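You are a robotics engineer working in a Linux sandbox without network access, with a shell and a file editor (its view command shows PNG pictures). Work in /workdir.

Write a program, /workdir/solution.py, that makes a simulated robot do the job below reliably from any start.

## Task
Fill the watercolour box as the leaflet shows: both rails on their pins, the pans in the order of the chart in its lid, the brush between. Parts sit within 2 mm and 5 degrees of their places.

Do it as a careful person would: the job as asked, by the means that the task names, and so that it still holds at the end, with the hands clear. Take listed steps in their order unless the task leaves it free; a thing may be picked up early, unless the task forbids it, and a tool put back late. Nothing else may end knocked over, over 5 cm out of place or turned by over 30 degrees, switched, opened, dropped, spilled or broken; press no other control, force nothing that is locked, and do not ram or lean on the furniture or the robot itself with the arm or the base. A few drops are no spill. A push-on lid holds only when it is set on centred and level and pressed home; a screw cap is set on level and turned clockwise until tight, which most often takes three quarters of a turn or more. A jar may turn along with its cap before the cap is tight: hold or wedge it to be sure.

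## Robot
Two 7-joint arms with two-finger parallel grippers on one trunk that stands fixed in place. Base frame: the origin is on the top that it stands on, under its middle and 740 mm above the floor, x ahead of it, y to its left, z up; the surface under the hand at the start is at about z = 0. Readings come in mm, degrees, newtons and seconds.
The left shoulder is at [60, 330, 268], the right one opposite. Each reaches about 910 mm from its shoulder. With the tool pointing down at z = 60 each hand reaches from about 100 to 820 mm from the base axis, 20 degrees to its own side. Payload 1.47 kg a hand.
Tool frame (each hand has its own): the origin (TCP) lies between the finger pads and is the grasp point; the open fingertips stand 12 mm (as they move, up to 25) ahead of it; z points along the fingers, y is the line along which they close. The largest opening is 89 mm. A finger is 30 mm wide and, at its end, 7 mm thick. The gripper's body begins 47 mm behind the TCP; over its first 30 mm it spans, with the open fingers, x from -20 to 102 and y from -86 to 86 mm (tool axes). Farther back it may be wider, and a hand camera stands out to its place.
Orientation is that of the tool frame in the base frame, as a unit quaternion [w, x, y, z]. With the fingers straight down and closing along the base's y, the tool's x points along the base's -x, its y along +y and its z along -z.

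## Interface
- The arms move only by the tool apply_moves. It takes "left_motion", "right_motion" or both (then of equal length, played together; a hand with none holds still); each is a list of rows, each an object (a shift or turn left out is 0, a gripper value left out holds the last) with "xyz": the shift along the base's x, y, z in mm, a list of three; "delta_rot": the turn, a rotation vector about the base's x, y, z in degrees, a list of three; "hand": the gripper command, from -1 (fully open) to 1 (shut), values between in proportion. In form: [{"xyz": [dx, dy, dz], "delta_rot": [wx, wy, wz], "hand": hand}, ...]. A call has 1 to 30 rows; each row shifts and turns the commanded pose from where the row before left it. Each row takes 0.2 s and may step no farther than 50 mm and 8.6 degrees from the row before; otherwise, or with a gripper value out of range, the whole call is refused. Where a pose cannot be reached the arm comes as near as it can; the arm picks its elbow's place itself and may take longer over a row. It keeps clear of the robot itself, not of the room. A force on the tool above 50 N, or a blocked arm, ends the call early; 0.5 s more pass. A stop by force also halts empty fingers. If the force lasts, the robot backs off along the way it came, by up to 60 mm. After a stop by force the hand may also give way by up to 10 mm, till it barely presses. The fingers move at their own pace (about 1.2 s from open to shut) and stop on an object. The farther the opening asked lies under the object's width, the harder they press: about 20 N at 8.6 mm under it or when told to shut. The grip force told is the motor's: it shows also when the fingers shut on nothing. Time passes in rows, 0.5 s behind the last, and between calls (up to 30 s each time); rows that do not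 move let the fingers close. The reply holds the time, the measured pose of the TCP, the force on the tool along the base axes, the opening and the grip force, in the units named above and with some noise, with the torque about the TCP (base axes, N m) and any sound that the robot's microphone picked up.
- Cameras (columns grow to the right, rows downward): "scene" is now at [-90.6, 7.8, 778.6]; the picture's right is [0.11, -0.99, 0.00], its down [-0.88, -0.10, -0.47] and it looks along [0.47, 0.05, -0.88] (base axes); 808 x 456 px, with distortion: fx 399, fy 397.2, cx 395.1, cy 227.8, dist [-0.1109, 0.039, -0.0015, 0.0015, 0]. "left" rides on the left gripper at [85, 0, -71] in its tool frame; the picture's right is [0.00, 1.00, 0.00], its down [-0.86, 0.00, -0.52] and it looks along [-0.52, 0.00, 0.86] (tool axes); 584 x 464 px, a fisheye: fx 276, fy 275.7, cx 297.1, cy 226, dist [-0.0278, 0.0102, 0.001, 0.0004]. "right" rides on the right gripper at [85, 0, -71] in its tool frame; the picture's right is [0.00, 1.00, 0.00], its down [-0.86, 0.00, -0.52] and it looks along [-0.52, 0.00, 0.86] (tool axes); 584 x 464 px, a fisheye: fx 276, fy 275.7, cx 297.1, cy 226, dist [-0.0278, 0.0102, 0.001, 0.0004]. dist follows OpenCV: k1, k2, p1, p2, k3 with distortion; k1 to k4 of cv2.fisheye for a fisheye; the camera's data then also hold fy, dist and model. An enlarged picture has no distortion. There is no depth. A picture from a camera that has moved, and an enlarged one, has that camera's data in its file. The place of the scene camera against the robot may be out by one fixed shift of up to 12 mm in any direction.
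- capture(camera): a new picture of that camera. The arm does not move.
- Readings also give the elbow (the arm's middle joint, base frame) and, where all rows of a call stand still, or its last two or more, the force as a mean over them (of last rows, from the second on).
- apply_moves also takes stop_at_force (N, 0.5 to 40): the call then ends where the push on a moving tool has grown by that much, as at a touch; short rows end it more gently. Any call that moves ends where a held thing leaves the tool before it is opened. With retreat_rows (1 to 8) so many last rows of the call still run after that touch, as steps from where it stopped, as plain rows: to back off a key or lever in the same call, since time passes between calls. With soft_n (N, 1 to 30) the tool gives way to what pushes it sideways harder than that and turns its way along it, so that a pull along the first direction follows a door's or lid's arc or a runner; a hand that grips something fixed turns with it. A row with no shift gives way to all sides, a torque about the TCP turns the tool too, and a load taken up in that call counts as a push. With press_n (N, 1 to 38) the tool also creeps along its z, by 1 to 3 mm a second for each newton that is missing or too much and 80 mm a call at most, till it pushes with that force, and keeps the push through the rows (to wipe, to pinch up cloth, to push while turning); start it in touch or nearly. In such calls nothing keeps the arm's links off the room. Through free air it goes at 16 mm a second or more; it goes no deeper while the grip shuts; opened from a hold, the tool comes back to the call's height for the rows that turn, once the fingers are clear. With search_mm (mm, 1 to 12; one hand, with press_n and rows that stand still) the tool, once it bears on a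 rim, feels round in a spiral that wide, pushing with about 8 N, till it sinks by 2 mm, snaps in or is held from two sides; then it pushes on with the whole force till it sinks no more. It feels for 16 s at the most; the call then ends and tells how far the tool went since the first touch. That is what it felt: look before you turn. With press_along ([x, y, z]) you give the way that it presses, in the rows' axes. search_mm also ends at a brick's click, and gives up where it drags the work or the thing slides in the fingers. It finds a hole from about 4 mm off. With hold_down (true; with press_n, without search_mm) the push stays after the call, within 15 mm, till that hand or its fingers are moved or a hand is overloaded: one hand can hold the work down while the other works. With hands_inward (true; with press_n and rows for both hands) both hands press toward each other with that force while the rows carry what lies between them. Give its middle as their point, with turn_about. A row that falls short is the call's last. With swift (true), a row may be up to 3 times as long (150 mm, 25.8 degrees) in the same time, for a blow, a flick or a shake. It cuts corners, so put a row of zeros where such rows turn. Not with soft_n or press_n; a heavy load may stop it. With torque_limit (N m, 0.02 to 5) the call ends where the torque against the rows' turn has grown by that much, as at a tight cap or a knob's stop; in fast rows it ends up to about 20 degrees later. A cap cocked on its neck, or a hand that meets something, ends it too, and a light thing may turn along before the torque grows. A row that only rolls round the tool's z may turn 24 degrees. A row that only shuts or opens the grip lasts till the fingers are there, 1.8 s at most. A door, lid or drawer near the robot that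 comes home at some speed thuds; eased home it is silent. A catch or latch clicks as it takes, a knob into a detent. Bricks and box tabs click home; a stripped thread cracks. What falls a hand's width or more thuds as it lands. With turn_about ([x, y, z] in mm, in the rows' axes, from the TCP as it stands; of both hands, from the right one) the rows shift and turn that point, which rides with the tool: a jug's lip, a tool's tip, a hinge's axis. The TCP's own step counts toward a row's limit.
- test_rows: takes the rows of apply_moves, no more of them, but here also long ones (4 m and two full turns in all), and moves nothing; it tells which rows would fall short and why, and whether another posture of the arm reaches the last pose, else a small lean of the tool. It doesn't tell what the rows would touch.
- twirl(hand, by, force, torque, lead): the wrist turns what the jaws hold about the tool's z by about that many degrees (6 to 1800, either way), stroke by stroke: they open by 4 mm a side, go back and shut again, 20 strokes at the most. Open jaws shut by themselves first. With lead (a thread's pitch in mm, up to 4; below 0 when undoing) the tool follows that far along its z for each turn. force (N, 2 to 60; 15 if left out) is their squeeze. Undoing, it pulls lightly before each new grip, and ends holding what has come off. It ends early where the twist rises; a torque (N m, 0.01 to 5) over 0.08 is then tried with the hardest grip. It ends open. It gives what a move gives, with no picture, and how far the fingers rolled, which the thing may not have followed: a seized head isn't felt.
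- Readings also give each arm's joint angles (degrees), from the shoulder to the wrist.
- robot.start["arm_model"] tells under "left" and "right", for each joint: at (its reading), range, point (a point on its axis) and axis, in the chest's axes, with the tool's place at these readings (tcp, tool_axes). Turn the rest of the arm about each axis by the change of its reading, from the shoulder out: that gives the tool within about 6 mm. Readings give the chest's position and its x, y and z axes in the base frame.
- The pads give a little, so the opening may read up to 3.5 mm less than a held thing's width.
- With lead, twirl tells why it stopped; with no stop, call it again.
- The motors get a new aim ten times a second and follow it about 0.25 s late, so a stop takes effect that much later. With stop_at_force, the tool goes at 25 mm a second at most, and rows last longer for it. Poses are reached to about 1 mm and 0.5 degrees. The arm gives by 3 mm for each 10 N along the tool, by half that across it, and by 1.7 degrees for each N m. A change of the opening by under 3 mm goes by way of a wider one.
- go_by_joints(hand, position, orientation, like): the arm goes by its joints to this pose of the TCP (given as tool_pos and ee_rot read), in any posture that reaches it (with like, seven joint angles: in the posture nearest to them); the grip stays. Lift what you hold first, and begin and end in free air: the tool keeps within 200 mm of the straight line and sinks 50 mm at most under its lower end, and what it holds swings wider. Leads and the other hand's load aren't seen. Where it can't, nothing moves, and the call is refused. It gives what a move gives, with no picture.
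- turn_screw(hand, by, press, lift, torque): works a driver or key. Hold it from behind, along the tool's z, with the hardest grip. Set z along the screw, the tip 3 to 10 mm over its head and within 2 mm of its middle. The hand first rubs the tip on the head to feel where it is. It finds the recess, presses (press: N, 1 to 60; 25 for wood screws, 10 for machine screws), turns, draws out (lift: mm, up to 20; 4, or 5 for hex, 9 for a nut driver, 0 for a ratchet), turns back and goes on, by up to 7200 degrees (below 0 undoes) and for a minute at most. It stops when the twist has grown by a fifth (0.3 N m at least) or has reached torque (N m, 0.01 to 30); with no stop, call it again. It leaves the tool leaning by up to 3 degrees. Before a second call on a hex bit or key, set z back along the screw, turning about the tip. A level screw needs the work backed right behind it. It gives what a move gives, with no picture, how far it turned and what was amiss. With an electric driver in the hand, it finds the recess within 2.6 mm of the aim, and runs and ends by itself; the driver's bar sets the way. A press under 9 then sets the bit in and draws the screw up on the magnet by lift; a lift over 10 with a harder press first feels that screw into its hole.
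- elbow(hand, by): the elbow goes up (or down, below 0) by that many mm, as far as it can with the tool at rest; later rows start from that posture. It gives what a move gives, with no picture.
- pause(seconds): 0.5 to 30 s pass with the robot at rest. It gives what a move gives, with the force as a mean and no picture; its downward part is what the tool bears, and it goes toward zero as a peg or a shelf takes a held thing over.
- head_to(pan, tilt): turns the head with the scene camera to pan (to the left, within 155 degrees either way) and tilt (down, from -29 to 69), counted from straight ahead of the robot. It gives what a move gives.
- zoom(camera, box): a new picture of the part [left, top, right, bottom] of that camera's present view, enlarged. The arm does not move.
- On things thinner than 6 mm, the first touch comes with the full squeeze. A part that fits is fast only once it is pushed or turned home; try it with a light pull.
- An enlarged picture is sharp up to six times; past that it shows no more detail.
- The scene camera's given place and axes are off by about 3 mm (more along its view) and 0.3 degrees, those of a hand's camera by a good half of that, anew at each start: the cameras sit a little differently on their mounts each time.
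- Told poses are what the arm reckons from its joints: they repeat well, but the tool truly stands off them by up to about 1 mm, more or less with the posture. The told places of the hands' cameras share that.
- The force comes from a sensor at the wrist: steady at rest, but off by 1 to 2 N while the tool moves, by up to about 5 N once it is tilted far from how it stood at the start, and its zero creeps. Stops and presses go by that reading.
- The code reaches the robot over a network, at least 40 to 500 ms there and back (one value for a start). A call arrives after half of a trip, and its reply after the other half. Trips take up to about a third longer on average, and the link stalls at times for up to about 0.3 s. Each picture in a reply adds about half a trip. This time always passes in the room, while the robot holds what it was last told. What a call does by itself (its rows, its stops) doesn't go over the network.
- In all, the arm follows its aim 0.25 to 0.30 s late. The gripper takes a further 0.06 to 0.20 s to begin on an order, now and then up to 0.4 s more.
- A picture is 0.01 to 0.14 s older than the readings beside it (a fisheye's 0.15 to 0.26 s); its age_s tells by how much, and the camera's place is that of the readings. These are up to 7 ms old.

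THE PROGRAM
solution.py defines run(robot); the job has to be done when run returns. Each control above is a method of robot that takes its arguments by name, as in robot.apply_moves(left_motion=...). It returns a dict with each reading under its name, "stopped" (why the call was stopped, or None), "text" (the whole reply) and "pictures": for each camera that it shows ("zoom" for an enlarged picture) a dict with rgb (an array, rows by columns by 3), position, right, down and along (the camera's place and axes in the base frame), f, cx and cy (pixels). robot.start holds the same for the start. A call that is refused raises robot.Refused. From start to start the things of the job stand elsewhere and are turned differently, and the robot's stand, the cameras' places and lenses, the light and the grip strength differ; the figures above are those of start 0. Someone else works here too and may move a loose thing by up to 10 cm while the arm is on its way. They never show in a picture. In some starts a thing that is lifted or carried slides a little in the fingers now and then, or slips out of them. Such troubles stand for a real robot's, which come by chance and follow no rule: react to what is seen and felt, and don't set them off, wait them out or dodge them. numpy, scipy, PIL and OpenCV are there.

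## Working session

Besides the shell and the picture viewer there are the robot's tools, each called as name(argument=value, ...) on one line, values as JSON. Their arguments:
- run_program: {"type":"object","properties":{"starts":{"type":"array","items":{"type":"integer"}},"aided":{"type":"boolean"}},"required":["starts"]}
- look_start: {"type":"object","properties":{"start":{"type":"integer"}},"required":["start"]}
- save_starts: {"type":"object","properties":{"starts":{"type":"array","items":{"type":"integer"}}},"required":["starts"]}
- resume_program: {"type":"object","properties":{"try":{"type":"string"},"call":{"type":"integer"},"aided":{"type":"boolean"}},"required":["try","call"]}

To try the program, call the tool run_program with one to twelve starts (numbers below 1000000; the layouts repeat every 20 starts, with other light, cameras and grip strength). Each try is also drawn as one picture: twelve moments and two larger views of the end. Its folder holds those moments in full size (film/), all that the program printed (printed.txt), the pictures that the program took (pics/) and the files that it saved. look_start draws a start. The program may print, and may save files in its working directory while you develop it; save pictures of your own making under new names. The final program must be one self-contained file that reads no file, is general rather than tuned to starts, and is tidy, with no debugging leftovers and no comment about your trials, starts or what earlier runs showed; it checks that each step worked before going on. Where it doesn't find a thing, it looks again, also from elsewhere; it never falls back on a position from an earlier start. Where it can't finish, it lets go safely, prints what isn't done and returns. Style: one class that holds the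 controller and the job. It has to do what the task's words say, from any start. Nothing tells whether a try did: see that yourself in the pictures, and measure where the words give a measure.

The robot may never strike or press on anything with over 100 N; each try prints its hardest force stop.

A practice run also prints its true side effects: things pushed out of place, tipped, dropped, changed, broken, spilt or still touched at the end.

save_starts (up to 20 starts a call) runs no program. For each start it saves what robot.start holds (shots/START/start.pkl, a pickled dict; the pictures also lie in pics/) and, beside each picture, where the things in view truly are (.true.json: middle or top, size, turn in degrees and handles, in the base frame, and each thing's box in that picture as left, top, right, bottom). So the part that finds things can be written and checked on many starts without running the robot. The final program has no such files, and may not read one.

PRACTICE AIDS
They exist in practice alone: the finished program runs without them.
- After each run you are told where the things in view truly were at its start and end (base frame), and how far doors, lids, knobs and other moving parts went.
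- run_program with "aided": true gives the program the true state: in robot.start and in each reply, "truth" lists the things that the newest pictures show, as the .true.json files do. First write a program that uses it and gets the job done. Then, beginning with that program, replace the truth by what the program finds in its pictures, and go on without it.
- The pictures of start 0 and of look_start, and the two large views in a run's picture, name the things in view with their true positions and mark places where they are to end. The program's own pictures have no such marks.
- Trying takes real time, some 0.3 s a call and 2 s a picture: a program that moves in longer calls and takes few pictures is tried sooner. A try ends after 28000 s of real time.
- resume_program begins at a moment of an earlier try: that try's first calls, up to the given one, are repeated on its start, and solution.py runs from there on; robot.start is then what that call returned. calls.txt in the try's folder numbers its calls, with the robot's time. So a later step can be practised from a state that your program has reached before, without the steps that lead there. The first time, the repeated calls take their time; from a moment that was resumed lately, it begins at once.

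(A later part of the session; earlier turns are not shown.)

View /workdir/m0.png

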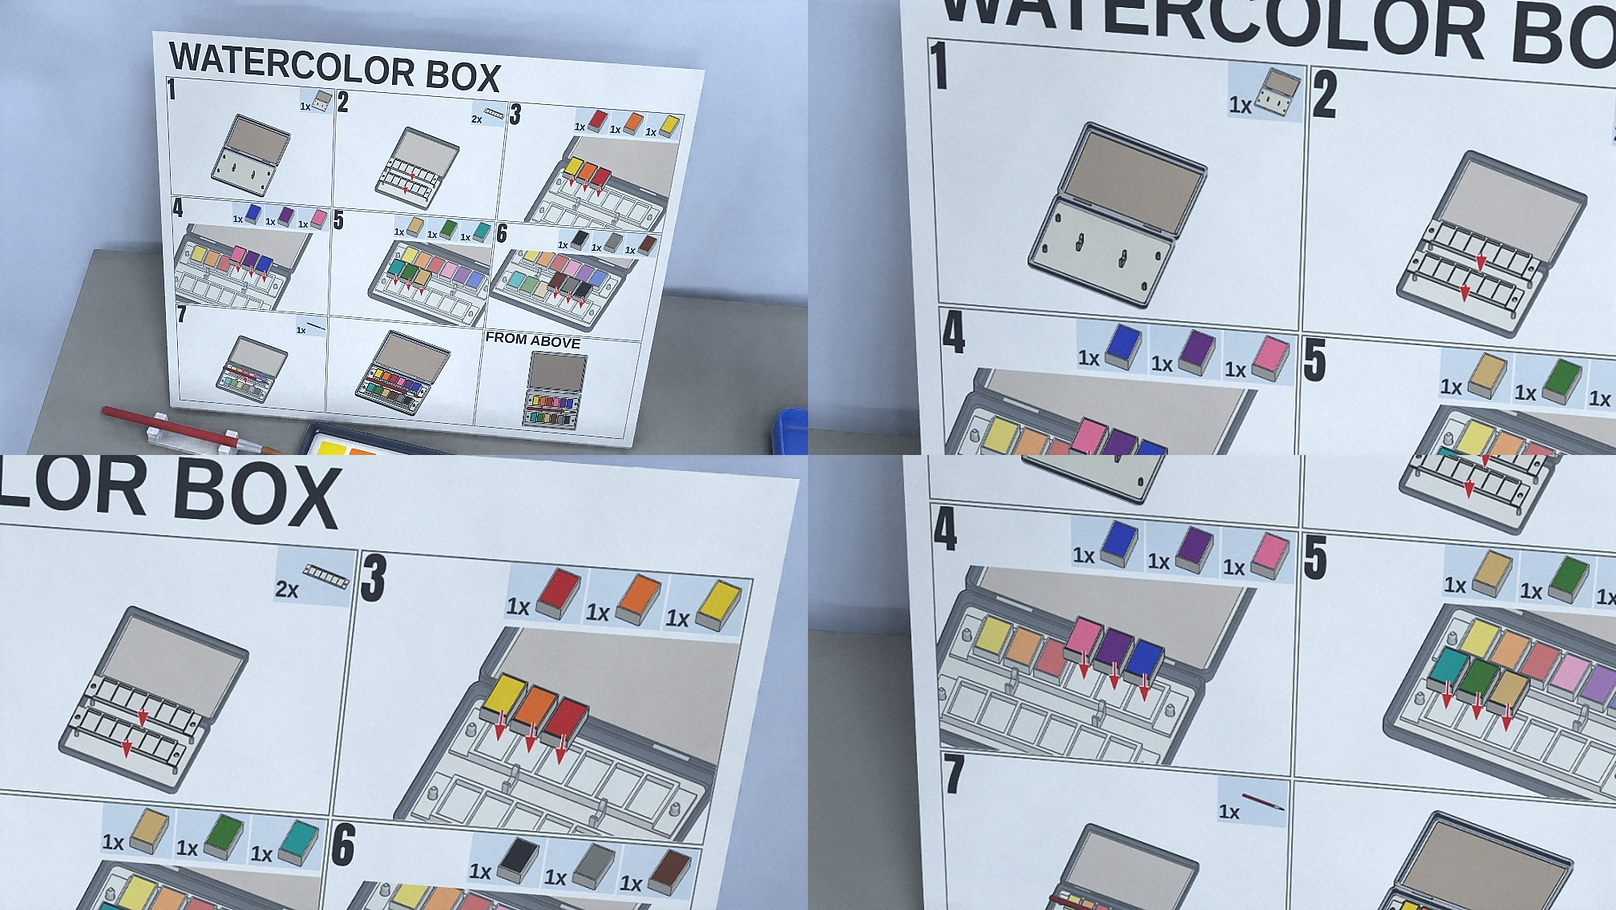

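```bash
cd /workdir; ls; ls src; cat src/a_head.py
```

```text
base.py
br.py
cal1.py
cal2.py
cal3.py
cal4.py
cal5.py
cal6.py
cal7.py
ctl.py
exp.py
exp2.py
exp3.py
exp4.py
fing.pkl
fix0.pkl
leaf.py
m0.png
m1.png
m2.png
mont.py
pics
runs
shots
solution.py
src
start0
t2.py
t_survey.py
tab.py
tri.py
vis.py
a_head.py
c_vision.py
"""Fills the watercolour box: two rails, twelve pans in the order of the chart, then the brush.

Lengths are in mm, angles in degrees. A part's frame lies in the middle of its underside. The
box's x runs along the rails, its y toward the lid. A hand's stance is (x, y, z, yaw, lean): it
points down, turned by yaw about the vertical and leant about the line along which it closes.
"""
import itertools
from types import SimpleNamespace

import cv2
import numpy as np
from numpy.linalg import inv, norm
from scipy.ndimage import gaussian_filter1d, maximum_filter
from scipy.optimize import linear_sum_assignment
from scipy.spatial.transform import Rotation

EX, EY, EZ = np.eye(3)
NONE = np.zeros(3)


def pose(xyz=NONE, yaw=0.0, pitch=0.0):
    T = np.eye(4)
    T[:3, :3] = Rotation.from_euler("ZY", [yaw, pitch], degrees=True).as_matrix()
    T[:3, 3] = xyz
    return T


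def twist(v):
    """The pose of a shift and a rotation vector."""
    T = pose(v[:3])
    T[:3, :3] = Rotation.from_rotvec(v[3:], degrees=True).as_matrix()
    return T


def between(A, B):
    """The shift and the rotation vector that lead from pose A to pose B, in A's axes."""
    T = inv(A) @ B
    return np.r_[T[:3, 3], Rotation.from_matrix(T[:3, :3]).as_rotvec(degrees=True)]


def apply(T, points):
    return np.asarray(points, float) @ T[:3, :3].T + T[:3, 3]


def unit(v):
    return v / (norm(v, axis=-1, keepdims=True) + 1e-12)


def yaw_of(T):
    return np.degrees(np.arctan2(-T[0, 1], T[1, 1]))


def wrap(angle, period=360):
    return (angle + period / 2) % period - period / 2


def corners(T, low, high):
    return apply(T, list(itertools.product(*zip(low, high))))


def edge(a, b, bright, step, face=NONE, radius=0.0):
    """Pieces of a straight edge: middle, half length, brighter side, side it shows from, radius."""
    a, b = np.array(a, float), np.array(b, float)
    n = max(1, round(norm(b - a) / step))
    return np.array([np.r_[a + (k + 0.5) / n * (b - a), (b - a) / (2 * n), bright, face, radius]
                     for k in range(n)])


def rectangle(x, y, z, a, b, outside, step):
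    """The edges of a level rectangle; outside is 1 where it is brighter outside, else -1."""
    return np.vstack([piece for s in (-1, 1) for piece in (
        edge((x + s * a, y - b + 2, z), (x + s * a, y + b - 2, z), s * outside * EX, step),
        edge((x - a + 2, y + s * b, z), (x + a - 2, y + s * b, z), s * outside * EY, step))])


ROWS = (30.5, -30.5)
POCKETS = (np.arange(6) - 2.5) * 23.4
SWATCHES = [((k - 2.5) * 27.5, y, 4.0) for y in (174, 110) for k in range(6)]

# Each kind of part: its bounds, its edges, the height of those that are searched for, the
# picture channel that shows them, the search's grid (mm, degrees) and its turn of symmetry.
BOX = SimpleNamespace(
    low=(-95, -67, 0), high=(95, 205, 20), level=4.0, channel="white", grid=(2.0, 3), period=360, bleed=0,
    edges=np.vstack(
        [rectangle(*at, 11.75, 16.75, 1, 12) for at in SWATCHES]
        + [edge(s * half * out - span * along + 4 * EZ, s * half * out + span * along + 4 * EZ,
                -s * out, 7, face=unit(-5 * s * out + EZ))
           for s in (-1, 1) for out, along, half, span in ((EX, EY, 89, 54), (EY, EX, 61, 82))]
        + [edge(s * half * out - span * along + 18.5 * EZ, s * half * out + span * along + 18.5 * EZ,
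                -s * out, 7, face=unit(5 * s * out - EZ), radius=1.5)
           for s in (-1, 1) for out, along, half, span in ((EX, EY, 93.5, 49), (EY, EX, 65.5, 77))]))
RAIL = SimpleNamespace(
    low=(-86, -19.5, 0), high=(86, 19.5, 8), level=8.0, channel="white", grid=(1.5, 3), period=180, bleed=0,
    edges=np.vstack(
        [rectangle(x, 0, 8, 10.65, 16.65, 1, 5) for x in POCKETS]
        + [edge((-70, s * 19.5, 8), (70, s * 19.5, 8), -s * EY, 4) for s in (-1, 1)]
        + [edge((s * 86, -17, 3), (s * 86, 17, 3), -s * EX, 3) for s in (-1, 1)]))
PAN = SimpleNamespace(
    low=(-10, -16, 0), high=(10, 16, 13), level=13.0, channel="white", grid=(1.0, 6), period=180, bleed=0.75,
    edges=rectangle(0, 0, 13, 9, 15, 1, 2.5))
BRUSH = SimpleNamespace(
    low=(-86, -4.5, 0), high=(86, 4.5, 9), level=4.5, channel="red", grid=(1.5, 2), period=360, bleed=0,
    edges=np.vstack(
        [edge((-80, 0, 4.5), (40, 0, 4.5), s * EY, 8, radius=-4.5) for s in (-1, 1)]
        + [edge((x, -1.5, z), (x, 1.5, z), side * EX, 0.6)
           for x, z, side in ((-86, 6.8, 1), (44, 8.9, -1), (66.5, 7.4, 1))]))
```

```bash
cd /workdir; cat src/c_vision.py; cat t_survey.py
```

```text
    # ---------------------------------------------------------------- measuring in pictures

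    @staticmethod
    def view_of(picture, place):
        """A picture without distortion, with its camera's pose and the channels for edges."""
        rgb = picture["rgb"].astype(np.float32)
        pixels = rgb[::4, ::4].reshape(-1, 3)
        pale = pixels[(np.ptp(pixels, axis=1) < 0.3 * pixels.max(1)) & (pixels.max(1) > 70)]
        grey = np.median(pale, 0) if len(pale) > 200 else np.full(3, 128, np.float32)
        smooth = cv2.GaussianBlur(rgb * grey.mean() / grey, (0, 0), 0.6)
        return SimpleNamespace(
            T=place, f=picture["f"], centre=np.array([picture["cx"], picture["cy"]]), blocks=[],
            rgb=rgb, grey=grey, white=smooth.min(2) - 0.5 * np.ptp(smooth, axis=2),
            red=smooth[..., 0] - smooth[..., 1:].max(2))

    @staticmethod
    def sample(view, image, points):
        """The values of a view's image at points of the room, and whether they lie in it."""
        q = apply(inv(view.T), points.reshape(len(points), -1, 3))
        u = (q[..., :2] / np.maximum(q[..., 2:], 1e-3) * view.f + view.centre).astype(np.float32)
        inside = ((u > 1) & (u < np.array(image.shape[1::-1]) - 2)).all(-1)
        values = cv2.remap(image, u[..., 0], u[..., 1], cv2.INTER_LINEAR, borderMode=cv2.BORDER_REPLICATE)
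        shape = points.shape[:-1]
        return values.reshape(shape + image.shape[2:]), inside.reshape(shape)

    @staticmethod
    def hidden(view, points):
        """Which points lie behind one of the view's blocks."""
        behind = np.zeros(len(points), bool)
        for T, low, high in view.blocks:
            eye = apply(inv(T), view.T[:3, 3])
            rays = apply(inv(T), points) - eye + 1e-9
            a, b = (np.array(low) - eye) / rays, (np.array(high) - eye) / rays
            near, far = np.minimum(a, b).max(1), np.maximum(a, b).min(1)
            behind |= (near < far) & (near < 1) & (far > 0)
        return behind

    def search(self, view, kind, plane, span, turn, count):
        """The best matches of a kind's edges within span and turn of a pose, in its plane."""
        cell, step = kind.grid
        pieces = kind.edges[np.abs(kind.edges[:, 2] - kind.level) < 6]
        middles = pieces[:, :3] + pieces[:, 6:9] * (pieces[:, 12:] - kind.bleed * cell)
        spots = np.vstack([middles + s * pieces[:, 3:6] for s in (-0.67, 0, 0.67)])
        sides = np.tile(pieces[:, 6:9], (3, 1))
        size = int(norm(spots[:, :2], axis=1).max() / cell) + 2
        nx, ny = (np.array(span) / cell).astype(int)
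        x, y = np.meshgrid(np.arange(-nx - size, nx + size + 1), np.arange(-ny - size, ny + size + 1))
        grid = apply(plane, np.stack([x * cell, y * cell, np.full(x.shape, kind.level)], -1))
        pixel = norm(plane[:3, 3] - view.T[:3, 3]) / view.f
        soft = cv2.GaussianBlur(getattr(view, kind.channel), (0, 0), 0.4 * cell / pixel)
        image, inside = self.sample(view, soft, grid)
        slope = np.dstack(np.gradient(cv2.GaussianBlur(image, (0, 0), 0.7))[::-1])
        slope *= inside[..., None] / (norm(slope, axis=2, keepdims=True) + 8)
        yaws = np.arange(-turn, turn + 0.1, step)
        scores = []
        for yaw in yaws:
            at = np.round(apply(pose(yaw=yaw), spots)[:, :2] / cell).astype(int) + size
            stencil = np.zeros((2 * size + 1, 2 * size + 1, 2), np.float32)
            np.add.at(stencil, (at[:, 1], at[:, 0]), apply(pose(yaw=yaw), sides)[:, :2] / len(at))
            scores.append(cv2.matchTemplate(slope, stencil, cv2.TM_CCORR))
        best, which = np.max(scores, 0), np.argmax(scores, 0)
        j, i = np.nonzero(best == maximum_filter(best, 9))
        return [plane @ pose(((i[k] - nx) * cell, (j[k] - ny) * cell, 0), yaws[which[j[k], i[k]]])
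                for k in np.argsort(-best[j, i])[:count]]

    def measure(self, view, kind, T, reach):
        """For each visible piece of edge, where the picture has it, as an offset across it."""
        eye, turn = view.T[:3, 3], T[:3, :3].T
        points, half = apply(T, kind.edges[:, :3]), kind.edges[:, 3:6] @ turn
        rays = unit(points - eye)
        normals = unit(np.cross(half, rays))
        side = np.sum(normals * (kind.edges[:, 6:9] @ turn), 1)
        normals *= np.sign(side)[:, None]
        pixel = np.median(norm(points - eye, axis=1)) / view.f
        points += normals * (kind.edges[:, 12:] - kind.bleed * max(0, pixel - 0.25))
        reach, blur = max(reach, 1.5 * pixel), max(0.12, 0.6 * pixel)
        step = max(blur / 2, reach / 25)
        across = np.arange(-int((reach + 3 * blur) / step) - 2, int((reach + 3 * blur) / step) + 3) * step
        values, inside = self.sample(view, getattr(view, kind.channel), points[:, None, None]
                                     + np.linspace(-0.85, 0.85, 7)[:, None, None] * half[:, None, None]
                                     + across[:, None] * normals[:, None, None])
        faces = kind.edges[:, 9:12] @ turn
        visible = (((np.sum(-rays * faces, 1) > 0.06) | ~faces.any(1)) & (np.abs(side) > 0.1)
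                   & inside.all((1, 2)) & ~self.hidden(view, points - half) & ~self.hidden(view, points + half))
        slope = gaussian_filter1d(values.mean(1), max(blur / step, 0.8), order=1, mode="nearest")
        slope *= 2.5 * np.hypot(blur, pixel) / step
        middle = slope[:, 1:-1]
        peaks = (middle >= slope[:, :-2]) & (middle > slope[:, 2:]) & (np.abs(across[1:-1]) <= reach)
        i = np.where(peaks, middle * (1 - 0.5 * (across[1:-1] / reach) ** 2), -1e9).argmax(1) + 1
        a, b, c = (slope[np.arange(len(i)), i + k] for k in (-1, 0, 1))
        strength = np.where(peaks.any(1) & (b > 5), b, 0)
        offset = np.where(strength > 0, across[i] + step / 2 * (a - c) / np.minimum(a - 2 * b + c, -1e-9), 0)
        return np.c_[points, normals, offset, strength, np.full(len(i), pixel)][visible]

    def fit(self, views, kind, guess, spread, reach):
        """The pose near a guess that lays a kind's edges on those of the pictures.

        spread tells how far each shift and turn may stray. share is the part of the visible
        edges that was met, count their number, contrast their usual step in brightness.
        """
        T, prior = guess, np.diag(1 / np.array(spread, float) ** 2)
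        for reach in np.geomspace(reach, 0.4, 4):
            rows = np.vstack([self.measure(view, kind, T, reach) for view in views])
            if len(rows) < 8:
                return SimpleNamespace(T=guess, share=0.0, count=0, contrast=0.0)
            points, normals = apply(inv(T), rows[:, :3]), rows[:, 3:6] @ T[:3, :3]
            offset, strength, pixel = rows[:, 6:].T
            J = np.hstack([normals, np.radians(np.cross(points, normals))])
            noise = np.hypot(0.12, 0.5 * pixel)
            change, strayed = np.zeros(6), between(guess, T)
            for scale in np.geomspace(max(reach, 2 * noise.mean()), max(reach / 4, noise.mean()), 6):
                weight = np.minimum(strength / 15, 1) / noise ** 2 / (1 + ((offset - J @ change) / scale) ** 2) ** 2
                change = np.linalg.solve(J.T @ (J * weight[:, None]) + prior,
                                         J.T @ (weight * offset) - prior @ strayed)
            T = T @ twist(change)
        met = (strength > 0) & (np.abs(offset - J @ change) < 2 * noise)
        return SimpleNamespace(T=T, share=met.mean(), count=int(met.sum()),
                               contrast=np.percentile(strength * met, 25))

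    def colour(self, view, T):
        """The colour of a patch at a pose, as logarithms against the table's grey."""
        x, y = np.meshgrid(np.linspace(-5, 5, 7), np.linspace(-10, 10, 11))
        patch, _ = self.sample(view, view.rgb, apply(T, np.stack([x, y, 0 * x], -1)))
        return np.log((np.median(patch, (0, 1)) + 12) / (view.grey + 12))

import pickle,time,sys
exec(open('src/a_head.py').read()+'\nclass V:\n'+open('src/c_vision.py').read())
np.set_printoptions(precision=2,suppress=True,linewidth=170)
s=V()
def place(p):
    T=pose(p['position']); T[:3,:3]=Rotation.from_matrix(np.array([p['right'],p['down'],p['along']]).T).as_matrix(); return T
for n in (7,18,4,12):
    O=pickle.load(open(f'runs/013_start{n}/out.pkl','rb')); p=O['scene'][0]; v=s.view_of(p,place(p))
    tr=O['truth']; mid=pose((315,35,0)); span=(280,380)
    def near(T):
        t=min(tr,key=lambda t:np.hypot(*(T[:2,3]-t['centre'][:2]))); return t['name'][:6],T[:2,3]-t['centre'][:2],round(wrap(yaw_of(T)-t['yaw'],180),1),round(T[2,3],1)
    t0=time.time()
    F=[s.fit([v],BOX,T,(5,5,10,.3,.3,3),4) for T in s.search(v,BOX,mid,span,180,3)]
    for f in F[:1]: print(n,'box',near(f.T),round(f.share,2),f.count,round(f.contrast),time.time()-t0)
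    B=F[0].T; v.T[:3,3]+=np.r_[tr[0]['centre'][:2],0]-B[:3,3]; B=pose(np.r_[tr[0]['centre'][:2],0],yaw_of(B))
    for kind,nm,cnt,z in ((PAN,'pan',120,0),):
        t0=time.time()
        F=[s.fit([v],kind,T,(3,3,.3,.3,.3,4),2) for T in s.search(v,kind,mid@pose((0,0,z)),span,kind.period/2,cnt)]
        if kind is PAN:
            C=np.array([s.colour(v,B@pose(a)) for a in SWATCHES])
            F=[f for f in F if norm(apply(B,SWATCHES)[:,:2]-f.T[:2,3],axis=1).min()>15]; F.sort(key=lambda f:-f.contrast); F=F[:16]
        for f in F:
            if kind is PAN:
                c=s.colour(v,f.T@pose((0,0,13))); d=c-C; dd=np.sqrt(((d-d.mean(1,keepdims=True)*.6)**2).sum(1)); k=np.argsort(dd)
                if n in(7,) or f.contrast<80 or dd[k[1]]<.3: print('   ',near(f.T),round(f.share,2),round(f.contrast),k[:2],dd[k[:2]])
            else: print('  ',nm,near(f.T),round(f.share,2),f.count,round(f.contrast))
        print('  t',round(time.time()-t0,1))
```

```bash
cd /workdir; cat ctl.py; cat mont.py; cat base.py
```

```text
import pickle
DOWN=np.diag([-1.,1,-1,1])
_c,_s=np.cos(np.radians(31)),np.sin(np.radians(31))
MOUNT=np.array([[0,-_c,-_s,85],[1,0,0,0],[0,-_s,_c,-71],[0,0,0,1.]])
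def tip(w): return 25.45-58+np.sqrt(58**2-(w/2-8)**2)
def at(xyz,yaw): return pose(xyz,yaw)@DOWN
class Ctl:
    def __init__(s,robot):
        s.robot=robot; s.now={}; s.cmd={}; s.log=[]; s.read={}
        s.take(robot.start); s.cmd={h:T.copy() for h,T in s.now.items()}
        s.mount={h:MOUNT.copy() for h in s.now}; s.lens={h:robot.start['pictures'][h] for h in s.now}
        s.yaw={h:0. for h in s.now}
    def take(s,o):
        s.read=o
        for h in('left','right'):
            T=pose(o[h+'_tool_pos']); q=o[h+'_ee_rot']; T[:3,:3]=Rotation.from_quat(np.r_[q[1:],q[0]]).as_matrix(); s.now[h]=T
        return o
    def go(s,h,xyz,yaw=None,step=35,still=0,hand=None,**kw):
        for k in range(4):
            y0=s.yaw[h]; y1=y0 if yaw is None else yaw; a=s.cmd[h]; b=at(xyz,y1)
            n=int(max(1,np.ceil(np.linalg.norm(b[:3,3]-a[:3,3])/step),np.ceil(abs(y1-y0)/16)))
            rows=[]; prev=a
            for t in np.arange(1,n+1)/n:
                T=at(a[:3,3]+t*(b[:3,3]-a[:3,3]),y0+t*(y1-y0))
                w=Rotation.from_matrix(T[:3,:3]@prev[:3,:3].T).as_rotvec(degrees=True)
                m=int(np.ceil(max(1e-6,np.linalg.norm(w))/8.4))
                rows+=[dict(xyz=list((T[:3,3]-prev[:3,3])/m),delta_rot=list(w/m)) for _ in range(m)]; prev=T
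            rows+=[dict(xyz=[0,0,0]) for _ in range(still)]
            if hand is not None: rows[0]['hand']=hand
            while rows:
                o=s.take(s.robot.apply_moves(**{h+'_motion':rows[:30]},**kw)); rows=rows[30:]
                if o['stopped']: break
            s.cmd[h]=b; s.yaw[h]=y1
            if not o['stopped']: return o
            print('STOP',o['stopped']); s.cmd[h]=s.now[h].copy(); s.yaw[h]=y1+(yaw_of(s.now[h]@DOWN)-y1+180)%360-180
            if 'left the tool' not in o['stopped']: return o
    def exact(s,h,xyz,tol=.3):
        xyz=np.array(xyz,float); aim=xyz.copy()
        for k in range(6):
            s.go(h,aim,still=1); e=s.now[h][:3,3]-xyz
            if np.abs(e).max()<=tol: break
            aim=aim-.7*e; s.go(h,aim+[0,0,2])
        return k,e
    def grip(s,h,w):
        s.take(s.robot.apply_moves(**{h+'_motion':[dict(hand=float(np.clip(1-w/44.5,-1,1)))]})); return s.read[h+'_opening']
    def zoom(s,h,P,tag=''):
        L=s.lens[h]; q=apply(inv(s.now[h]@s.mount[h]),P); x=q[:,:2]/q[:,2:]
        mid=(x.min(0)+x.max(0))/2; half=(x.max(0)-x.min(0)).max()/2
        def fish(x):
            r=np.linalg.norm(x,axis=-1,keepdims=True)+1e-9; t=np.arctan(r); k=L['dist']
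            return x/r*t*(1+k[0]*t**2+k[1]*t**4)*L['f']+[L['cx'],L['cy']]
        u=fish(np.array([x.min(0),x.max(0),[x.min(0)[0],x.max(0)[1]],[x.max(0)[0],x.min(0)[1]]]))
        box=[max(u[0,0],u[2,0]),max(u[0,1],u[3,1]),min(u[1,0],u[3,0]),min(u[1,1],u[2,1])]
        box=np.clip(np.round(box),0,[584,464,584,464]).astype(int).tolist()
        p=s.robot.zoom(camera=h,box=box)['pictures']['zoom']
        v=mkview(p); T=s.now[h].copy(); T[:3,:3]=v.T[:3,:3]@MOUNT[:3,:3].T; v.tool=T; v.T=T@s.mount[h]
        s.log.append(dict(p,tag=tag,hand=h,tool=T,op=s.read[h+'_opening'])); return v
    def save(s): pickle.dump(s.log,open('log.pkl','wb'))
def cube(T,a,b,z0,z1): return apply(T,[(x,y,z) for x in(-a,a) for y in(-b,b) for z in(z0,z1)])
def finger_model(w):
    t=tip(w); h=w/2; S=[]
    for s in(-1,1):
        S.append(((15.9,s*(h+7),t-18),(15.9,s*(h+7),t-6),s*EY,dict(g=0,n=6)))
        S.append(((15,s*(h+2.5),t-1),(15,s*(h+5.5),t-1),EZ,dict(g=1,n=3)))
        S.append(((9,s*h,t-.96),(-9,s*h,t-.96),EZ,dict(g=2,n=6)))
        S.append(((-14.6,s*h,t-8),(-14.6,s*h,t-24),-EX,dict(g=3,n=6)))
    return edge_model(S,3)
import sys,pickle,cv2,numpy as np
def mont(I,n=3,out='m0.png',s=1):
    I=[cv2.resize(i,None,fx=s,fy=s,interpolation=cv2.INTER_AREA) if s!=1 else i for i in I]
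    H=max(i.shape[0] for i in I);W=max(i.shape[1] for i in I)
    I=[cv2.copyMakeBorder(i,0,H-i.shape[0],0,W-i.shape[1],0) for i in I]
    while len(I)%n: I.append(I[0]*0)
    cv2.imwrite(out,np.vstack([np.hstack(I[k:k+n]) for k in range(0,len(I),n)])[:,:,::-1])
import numpy as np, pickle, cv2
from scipy.spatial.transform import Rotation as Rot
def q2R(q): return Rot.from_quat([q[1],q[2],q[3],q[0]]).as_matrix()
def Rz(a): return Rot.from_euler('z',a,degrees=True).as_matrix()
def down(yaw,pitch=0):
    return Rz(yaw)@Rot.from_euler('y',pitch,degrees=True).as_matrix()@np.diag([-1.,1,-1])
def axes(c): return np.array([c['right'],c['down'],c['along']],float)
def proj(c,P):
    q=(np.atleast_2d(P)-np.array(c['position']))@axes(c).T
    x=q[:,:2]/q[:,2:]
    m=c.get('model'); r=np.linalg.norm(x,axis=1,keepdims=True)+1e-12
    if m=='fisheye':
        k=c['dist'];t=np.arctan(r); x=x/r*t*(1+k[0]*t**2+k[1]*t**4+k[2]*t**6+k[3]*t**8)
    elif m=='radial':
        k=c['dist'];a,b=x[:,:1],x[:,1:];g=1+k[0]*r**2+k[1]*r**4+k[4]*r**6
        x=np.hstack([a*g+2*k[2]*a*b+k[3]*(r*r+2*a*a),b*g+k[2]*(r*r+2*b*b)+2*k[3]*a*b])
    return x*[c['f'],c.get('fy',c['f'])]+[c['cx'],c['cy']]
class C:
    def __init__(s,r):
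        s.r=r; s.last=r.start; s.log=[]
        s.p={h:np.array(r.start[h+'_tool_pos']) for h in('left','right')}
        s.R={h:q2R(r.start[h+'_ee_rot']) for h in('left','right')}
        s.cam={}
        for h in s.p:
            c=r.start['pictures'][h]
            s.cam[h]=dict({k:v for k,v in c.items() if k!='rgb'},t=s.R[h].T@(c['position']-s.p[h]),A=axes(c)@s.R[h])
    def go(s,h,p,R=None,step=35,hand=None,still=0,**k):
        R=s.R[h] if R is None else R
        d=np.array(p)-s.p[h]; w=Rot.from_matrix(R@s.R[h].T).as_rotvec(degrees=True)
        n=int(max(1,np.ceil(np.linalg.norm(d)/step),np.ceil(np.linalg.norm(w)/8)))
        rows=[dict(xyz=list(d/n),delta_rot=list(w/n)) for _ in range(n)]+[dict(xyz=[0,0,0])]*still
        if hand is not None: rows[0]['hand']=hand
        o=s.r.apply_moves(**{h+'_motion':rows},**k); s.last=o
        s.p[h]=np.array(p,float); s.R[h]=R
        if o['stopped']: print('STOP',o['stopped'])
        return o
    def zoom(s,h,P,rad,tag=''):
        c=dict(s.cam[h]); R=q2R(s.last[h+'_ee_rot']); c['position']=np.array(s.last[h+'_tool_pos'])+R@c['t']
        c['right'],c['down'],c['along']=c['A']@R.T
        u=proj(c,P)[0]; r=rad/np.linalg.norm(P-c['position'])*c['f']
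        b=[max(0,u[0]-r),max(0,u[1]-r),min(583,u[0]+r),min(463,u[1]+r)]
        o=s.r.zoom(camera=h,box=[int(round(x)) for x in b])
        s.log.append(dict(o['pictures']['zoom'],tag=tag,hand=h,tcp=s.last[h+'_tool_pos'],q=s.last[h+'_ee_rot']))
        return o
    def save(s): pickle.dump(s.log,open('log.pkl','wb'))
```

```bash
cd /workdir; cat exp.py; echo ------; cat exp4.py; echo -----; sed -n 1,200p vis.py | head -120
```

```text
def run(robot):
    np.set_printoptions(precision=2,suppress=True,linewidth=170)
    c=Ctl(robot); m=pan_model()
    def truth(n,near=None):
        L=[t for t in robot.capture(camera='scene')['truth'] if t['name'].startswith(n)]
        if near is not None: L.sort(key=lambda t:np.hypot(t['centre'][0]-near[0],t['centre'][1]-near[1]))
        t=L[0]; return pose(t['centre'][:2]+[0],t['yaw'])
    h='right'
    c.go('left',[330,560,280]); c.go(h,[380,-330,280],-40)
    B=truth('water'); 
    c.go(h,[*B[:2,3],150],-90,still=1); c.grip(h,40); w=c.read[h+'_opening']
    c.go(h,[*B[:2,3],90],-90,still=1); B=truth('water')
    v=c.zoom(h,cube(c.now[h],16,w/2+10,tip(w)-25,tip(w)+3),'fing')
    f=fit([v],finger_model(w),v.tool,(2,2,3,.05,.05,.15),(4,3,1.5,.6,.4),floor=10)
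    d=untwist(inv(v.tool)@f.T); c.mount[h][:3,3]-=d[:3]; print('mount',d,f.share)
    c.go(h,[*B[:2,3],90],yaw_of(B),still=1)
    v=c.zoom(h,cube(B,98,70,0,20),'box'); f=fit([v],box_model(chart=False),B,(3,3,1,.2,.2,2),(3,2,1,.6)); B=f.T; print('box',untwist(B),f.share)
    R=truth('pan rail',(437,-170)); c.grip(h,52)
    c.go(h,[*R[:2,3],75],yaw_of(R),still=1); R=truth('pan rail',(437,-170))
    c.go(h,[*R[:2,3],75],yaw_of(R),still=1)
    v=c.zoom(h,cube(R,90,25,0,8),'rail'); f=fit([v],rail_model(),R,(3,3,1,.2,.2,2),(2,1,.6,.4)); R=f.T; print('rail',untwist(R),f.share)
    c.go(h,apply(R,[0,0,3+24.7]),yaw_of(R),still=1); print('grip',c.grip(h,31),c.read[h+'_grip_force'],c.read[h+'_ft_force'])
    G=inv(c.now[h])@R
    c.go(h,apply(R,[0,0,60]),still=1)
    S=B@pose((0,30.5,4))
    c.go(h,apply(S,[0,0,27.7+25]),yaw_of(B),still=1,step=25)
    v=c.zoom(h,np.r_[cube(c.now[h]@G,88,22,0,8),cube(S,92,35,0,8)],'railheld')
    f=fit([v],rail_model(),v.tool@G,(2,1,1,1,2,1),(2,1,.6,.4)); G=inv(v.tool)@f.T; print('held',untwist(G),f.share)
    f=fit([v],box_model(chart=False),B,(3,3,1,.2,.2,2),(3,2,1,.6),blocks=[(f.T,(-86,-20,0),(86,20,8))]); print('box',untwist(f.T),f.share)
    def over(S,G,z):
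        T=S@pose((0,0,z))@inv(G); return T[:3,3],yaw_of(T@DOWN)
    for z in (14,10,8,6,4,2,1,0,-.7):
        p,y=over(S,G,z); o=c.go(h,p,y,still=2); print(z,c.now[h][:3,3]-p,o[h+'_mean force'])
        if o[h+'_mean force'][2]>6: break
    print('open',c.grip(h,44),c.read[h+'_ft_force'])
    c.zoom(h,cube(S,40,40,0,20),'released')
    c.go(h,apply(S,[0,0,75]),still=1)
    v=c.zoom(h,cube(S,92,35,0,8),'railin'); f=fit([v],rail_model(),S,(2,2,1,.2,.2,2),(1.5,1,.6,.4)); print('rail in',untwist(inv(B)@f.T),f.share); S=f.T
    for name,k,off,dep in (('orange',1,19.5,6.5),('red',2,3,6.5),('blue',4,17.5,6.5),('black',5,3,6.5)):
        P=truth(name); y=yaw_of(P); y=(y+180)%180-180; P=pose(P[:3,3],y)
        c.go(h,apply(P,[off,0,70]),y,still=1); c.grip(h,42); P=truth(name); y=(yaw_of(P)+180)%180-180; P=pose(P[:3,3],y)
        c.go(h,apply(P,[off,0,60]),y,still=1)
        v=c.zoom(h,cube(P,15,21,0,13),'pan'); f=fit([v],m,P,(3,3,1,.3,.3,3),(3,2,.8,.5,.3)); P=f.T; print(name,untwist(P),f.share)
        p=apply(P,[off,0,13-dep+25]); c.go(h,p,yaw_of(P),still=1); print('at',c.now[h][:3,3]-p)
        print('grip',c.grip(h,24),c.read[h+'_grip_force'],c.read[h+'_ft_force']); G=inv(c.now[h])@P; print('G0',untwist(DOWN@G))
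        c.go(h,p+[0,0,35])
        K=S@pose(((k-2.5)*23.4,0,3))
        p,y=over(K,G,28); c.go(h,p,y,still=1,step=25)
        v=c.zoom(h,np.r_[cube(c.now[h]@G,12,18,0,13),cube(K,38,24,5,5)],'panheld')
        f=fit([v],m,v.tool@G,(2,.5,.5,1,3,1),(2,.8,.5,.3)); G=inv(v.tool)@f.T; print('held',untwist(DOWN@G),f.share)
        f=fit([v],rail_model(),S,(2,2,1,.2,.2,2),(1.5,1,.6,.4),blocks=[(f.T,(-10,-16,0),(10,16,13))]); print('rail in',untwist(inv(B)@f.T),f.share); S=f.T
        K=S@pose(((k-2.5)*23.4,0,3))
        for z in (10,7,6,4,3,2,1,0,-.7):
            p,y=over(K,G,z); o=c.go(h,p,y,still=2); print(z,c.now[h][:3,3]-p,o[h+'_mean force'],o[h+'_moment'])
            if o[h+'_mean force'][2]>5: break
        c.zoom(h,cube(K,25,28,0,20),'down')
        print('open',c.grip(h,37),c.read[h+'_ft_force'])
        c.go(h,p+[0,0,30],still=1)
        v=c.zoom(h,cube(K,25,25,0,13),'placed'); f=fit([v],m,K,(2,2,3,5,5,3),(2,.8,.5,.3)); print('placed',untwist(inv(K)@f.T),f.share)
        c.go(h,p+[0,0,50])
    c.save()
------
def run(robot):
    np.set_printoptions(precision=1,suppress=True,linewidth=170)
    c=Ctl(robot); out=dict(truth=robot.start['truth'],scene=[])
    def park(h,az,r,z,rel=150):
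        sg=1 if h=='left' else -1; xyz=[60+r*np.cos(np.radians(az)),sg*330+r*np.sin(np.radians(az)),z]; yaw=az-rel
        c.go(h,xyz,0)
        q=Rotation.from_matrix(at(xyz,yaw)[:3,:3]).as_quat()
        like=[-sg*az,-8,0,117,0,71,sg*(180-az+yaw)]
        o=c.take(robot.go_by_joints(hand=h,position=xyz,orientation=list(np.r_[q[3],q[:3]]),like=like)); c.cmd[h]=at(xyz,yaw); c.yaw[h]=yaw
        print(h,az,r,z,o[h+'_joint angles'],o[h+'_elbow'])
    park('left',15,440,280); park('right',-5,420,280)
    L=robot.start['pictures']['scene']; v=mkview(L)
    def shot(P):
        P=np.array(P,float); u,_=cv2.projectPoints(apply(inv(v.T),P),np.zeros(3),np.zeros(3),np.array([[L['f'],0,L['cx']],[0,L['fy'],L['cy']],[0,0,1]]),np.array(L['dist'])); u=u[:,0]
        box=np.clip(np.r_[u.min(0),u.max(0)].round(),0,[808,456,808,456]).astype(int).tolist()
        p=robot.zoom(camera='scene',box=box)['pictures']['zoom']; print(box,p['rgb'].shape,p['f']); return p
    R=lambda x0,x1,y0,y1:[(x,y,10) for x in(x0,x1) for y in(y0,y1)]
    out['scene']=[shot(R(50,580,-330,400)),shot(R(50,580,20,400)),shot(R(50,580,-330,80)),shot(R(50,340,-330,400)),shot(R(290,580,-330,400))]
    out['leaf']=shot([(545,y,0) for y in(-160,270)]+[(600,y,100) for y in(-160,270)])
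    t=[t for t in out['truth'] if 'brush' in t['name']][0]; B=pose(t['centre'],t['yaw']); h='left'
    c.grip(h,40); c.go(h,[*B[:2,3],150],-90,still=1); w=c.read[h+'_opening']
    vv=c.zoom(h,cube(c.now[h],16,w/2+10,tip(w)-25,tip(w)+3),'fing')
    f=fit([vv],finger_model(w),vv.tool,(2,2,3,.05,.05,.15),(4,3,1.5,.6,.4),floor=10)
    d=untwist(inv(vv.tool)@f.T); c.mount[h][:3,3]-=d[:3]; print('mount',d,f.share); c.grip(h,24)
    out['brush']=[]
    for y in (0,-180):
        c.go(h,[*B[:2,3],150],t['yaw']+y);c.go(h,[*B[:2,3],95],t['yaw']+y,still=1)
        vv=c.zoom(h,cube(B,100,20,-15,5),'brush'); out['brush'].append(dict(c.log[-1],T=vv.T)); c.go(h,[*B[:2,3],150])
    pickle.dump(out,open('out.pkl','wb'))
-----
import cv2
import numpy as np
from types import SimpleNamespace as NS
from scipy.ndimage import gaussian_filter1d
from scipy.spatial.transform import Rotation

EX, EY, EZ = np.eye(3)
def pose(xyz=(0,0,0), yaw=0.0):
    T=np.eye(4); T[:3,:3]=Rotation.from_euler('z',yaw,degrees=True).as_matrix(); T[:3,3]=xyz; return T
def twist(v):
    T=pose(v[:3]); T[:3,:3]=Rotation.from_rotvec(v[3:],degrees=True).as_matrix(); return T
def untwist(T): return np.r_[T[:3,3],Rotation.from_matrix(T[:3,:3]).as_rotvec(degrees=True)]
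def apply(T,P): return np.asarray(P,float)@T[:3,:3].T+T[:3,3]
def unit(v): return v/(np.linalg.norm(v,axis=-1,keepdims=True)+1e-12)
inv=np.linalg.inv
def yaw_of(T): return np.degrees(np.arctan2(T[1,0],T[0,0]))
def mkview(p,fix=None):
    T=pose(p['position']); U,_,V=np.linalg.svd(np.array([p['right'],p['down'],p['along']],float).T); T[:3,:3]=U@V
    if fix is not None: T=T@fix
    rgb=p['rgb'].astype(np.float32)
    return NS(T=T,f=p['f'],c=np.array([p['cx'],p['cy']]),rgb=rgb,grey=cv2.GaussianBlur(rgb.mean(2),(0,0),0.6))
def project(v,P):
    q=apply(inv(v.T),P); return q[...,:2]/np.maximum(q[...,2:],1e-3)*v.f+v.c
def sample(img,u):
    u=u.astype(np.float32); return cv2.remap(img,u[...,0],u[...,1],cv2.INTER_LINEAR,borderMode=cv2.BORDER_REPLICATE)
def edge_model(segs,step):
    rows=[]
    for k,s in enumerate(segs):
        a,b,bright=map(lambda x:np.array(x,float),s[:3]); o=s[3] if len(s)>3 else {}
        n=o.get('n') or max(1,int(round(np.linalg.norm(b-a)/step)))
        for t in (np.arange(n)+.5)/n:
            rows.append(np.r_[a+t*(b-a),(b-a)/(2*n),bright,o.get('face',(0,0,0)),o.get('r',0),o.get('w',1),o.get('g',k)])
    m=np.array(rows); return NS(P=m[:,:3],half=m[:,3:6],bright=m[:,6:9],face=m[:,9:12],r=m[:,12],w=m[:,13],g=m[:,14])
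def hidden(eye,P,blocks):
    out=np.zeros(len(P),bool)
    for T,lo,hi in blocks:
        Ti=inv(T); a=apply(Ti,eye); d=apply(Ti,P)-a; d[np.abs(d)<1e-9]=1e-9
        t0,t1=(np.array(lo)-a)/d,(np.array(hi)-a)/d
        near,far=np.minimum(t0,t1).max(1),np.maximum(t0,t1).min(1)
        out|=(near<far)&(near<1)&(far>0)
    return out
def measure(v,m,T,reach,blocks=(),soft=0.12,floor=4):
    """returns points, plane normals, offsets (mm), strengths, visible"""
    R=T[:3,:3]; eye=v.T[:3,3]
    P=apply(T,m.P); H=m.half@R.T; ray=unit(P-eye)
    n=unit(np.cross(H,ray)); lean=np.sum(n*(m.bright@R.T),1); n*=np.sign(lean)[:,None]
    P=P+n*m.r[:,None]
    ok=(np.sum(-ray*(m.face@R.T),1)>0.06)|~m.face.any(1)
    ok&=np.abs(lean)>0.1
    step=min(0.06,reach/6) if reach<1.3 else reach/20
    k=int((reach+3*soft)/step)+2; s=np.arange(-k,k+1)*step
    Q=P[:,None,None]+np.linspace(-.85,.85,7)[None,:,None,None]*H[:,None,None]+s[None,None,:,None]*n[:,None,None]
    u=project(v,Q); h,w=v.grey.shape
    ok&=((u>1)&(u<[w-2,h-2])).all((1,2,3))
    ok&=~(hidden(eye,P-H,blocks)|hidden(eye,P+H,blocks))
    prof=sample(v.grey,u.reshape(len(P),-1,2)).reshape(u.shape[:3]).mean(1)
    px=np.linalg.norm(P-eye,axis=1)/v.f
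    g=gaussian_filter1d(prof,max(soft/step,.8),axis=1,order=1,mode='nearest')/step
    g*=2.5*np.hypot(soft,px)[:,None]
    peak=(g[:,1:-1]>=g[:,:-2])&(g[:,1:-1]>g[:,2:])&(np.abs(s[1:-1])<=reach)
    sc=np.where(peak,g[:,1:-1]*(1-.5*(s[1:-1]/reach)**2),-1e9); i=sc.argmax(1)+1; j=np.arange(len(P))
    a,b,c=g[j,i-1],g[j,i],g[j,i+1]
    off=s[i]+step*.5*(a-c)/np.minimum(a-2*b+c,-1e-9)
    strength=np.where(peak.any(1)&(b>floor),b,0)
    return NS(P=P,n=n,off=np.where(strength>0,off,0),strength=strength,ok=ok,px=px)
def fit(views,m,T0,sigma,reaches=(.8,.5,.35),blocks=(),start=None,**kw):
    T=T0 if start is None else start; prior=np.diag(1/np.array(sigma,float)**2)
    for reach in reaches:
        E=[measure(v,m,T,reach,blocks,**kw) for v in views]
        cat=lambda k:np.concatenate([getattr(e,k) for e in E])
        ok,st,off=cat('ok'),cat('strength'),cat('off'); Ti=inv(T)
        P,n=apply(Ti,cat('P')),cat('n')@T[:3,:3]
        J=np.hstack([n,np.radians(np.cross(P,n))])
        noise=np.hypot(.08,.5*cat('px'))
        base=ok*np.tile(m.w,len(views))*np.minimum(st/15,1)/noise**2
        d0=untwist(inv(T0)@T); x=np.zeros(6)
        for scale in np.geomspace(reach,np.maximum(reach/4,np.median(noise)),6):
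            r=off-J@x; w=base/(1+(r/scale)**2)**2
            A=J.T@(J*w[:,None])+prior; x=np.linalg.solve(A,J.T@(w*off)-prior@d0)
        T=T@twist(x)
    r=off-J@x; good=ok&(st>0)&(np.abs(r)<2*noise)
    return NS(T=T,share=good.sum()/max(ok.sum(),1),count=int(good.sum()),info=A,r=r,ok=ok,good=good,st=st,E=E)
def draw(v,m,f,k=0,im=None):
    im=v.rgb.astype(np.uint8).copy() if im is None else im; N=len(m.P); e=f.E[k]; s=slice(k*N,(k+1)*N)
    u=project(v,e.P+e.n*(e.off-f.r[s])[:,None])
    for p,o,g in zip(u,f.ok[s],f.good[s]):
        if o: cv2.circle(im,(int(p[0]*16),int(p[1]*16)),20,(0,255,0) if g else (255,0,0),-1,cv2.LINE_AA,4)
    return im
def rect_edges(cx,cy,a,b,z,sign,trim,**o):
    """sign +1: brighter outside"""
    out=[]
    for s in (-1,1):
        out.append(((cx+s*a,cy-b+trim,z),(cx+s*a,cy+b-trim,z),s*sign*EX,dict(o)))
        out.append(((cx-a+trim,cy+s*b,z),(cx+a-trim,cy+s*b,z),s*sign*EY,dict(o)))
    return out
def box_model(a=89,b=61,z=4,ra=93.5,rb=65.5,rz=18.5,rr=1.5,pitch=27.5,sa=11.75,sb=16.75,y1=110,y2=174,zl=4,chart=True):
    S=[]
    for s in (-1,1):
        for ax,ot,h,rh,ln in ((EX,EY,a,ra,61),(EY,EX,b,rb,89)):
            F=unit(-s*ax*(rz-z)+EZ*(rh-rr-h)); g=0 if ax is EX else 1
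            S.append((s*ax*h-ot*(ln-7)+EZ*z,s*ax*h+ot*(ln-7)+EZ*z,-s*ax,dict(face=F,g=g)))
            S.append((s*ax*rh-ot*(ln-12)+EZ*rz,s*ax*rh+ot*(ln-12)+EZ*rz,-s*ax,dict(face=-F,r=rr,g=2+g)))
    if chart:
        for y in (y1,y2):
            for i in range(6): S+=rect_edges((i-2.5)*pitch,y,sa,sb,zl,1,3,g=4,n=2)
    return edge_model(S,8)
def pan_model():
    S=rect_edges(0,0,9,15,13,1,1.5,g=0)+rect_edges(0,0,10,16,13,-1,1.5,g=1)
    return edge_model(S,3)
def rail_model():
    S=[]
    for i in range(6):
        x=(i-2.5)*23.4
        S+=rect_edges(x,0,10.5+.15,16.5+.15,8,1,2,g=0)
    for s in (-1,1):
        S.append(((-70,s*19.5,8),(70,s*19.5,8),-s*EY,dict(g=1)))
        S.append(((s*86,-17,3),(s*86,17,3),-s*EX,dict(g=2)))
    return edge_model(S,5)
```

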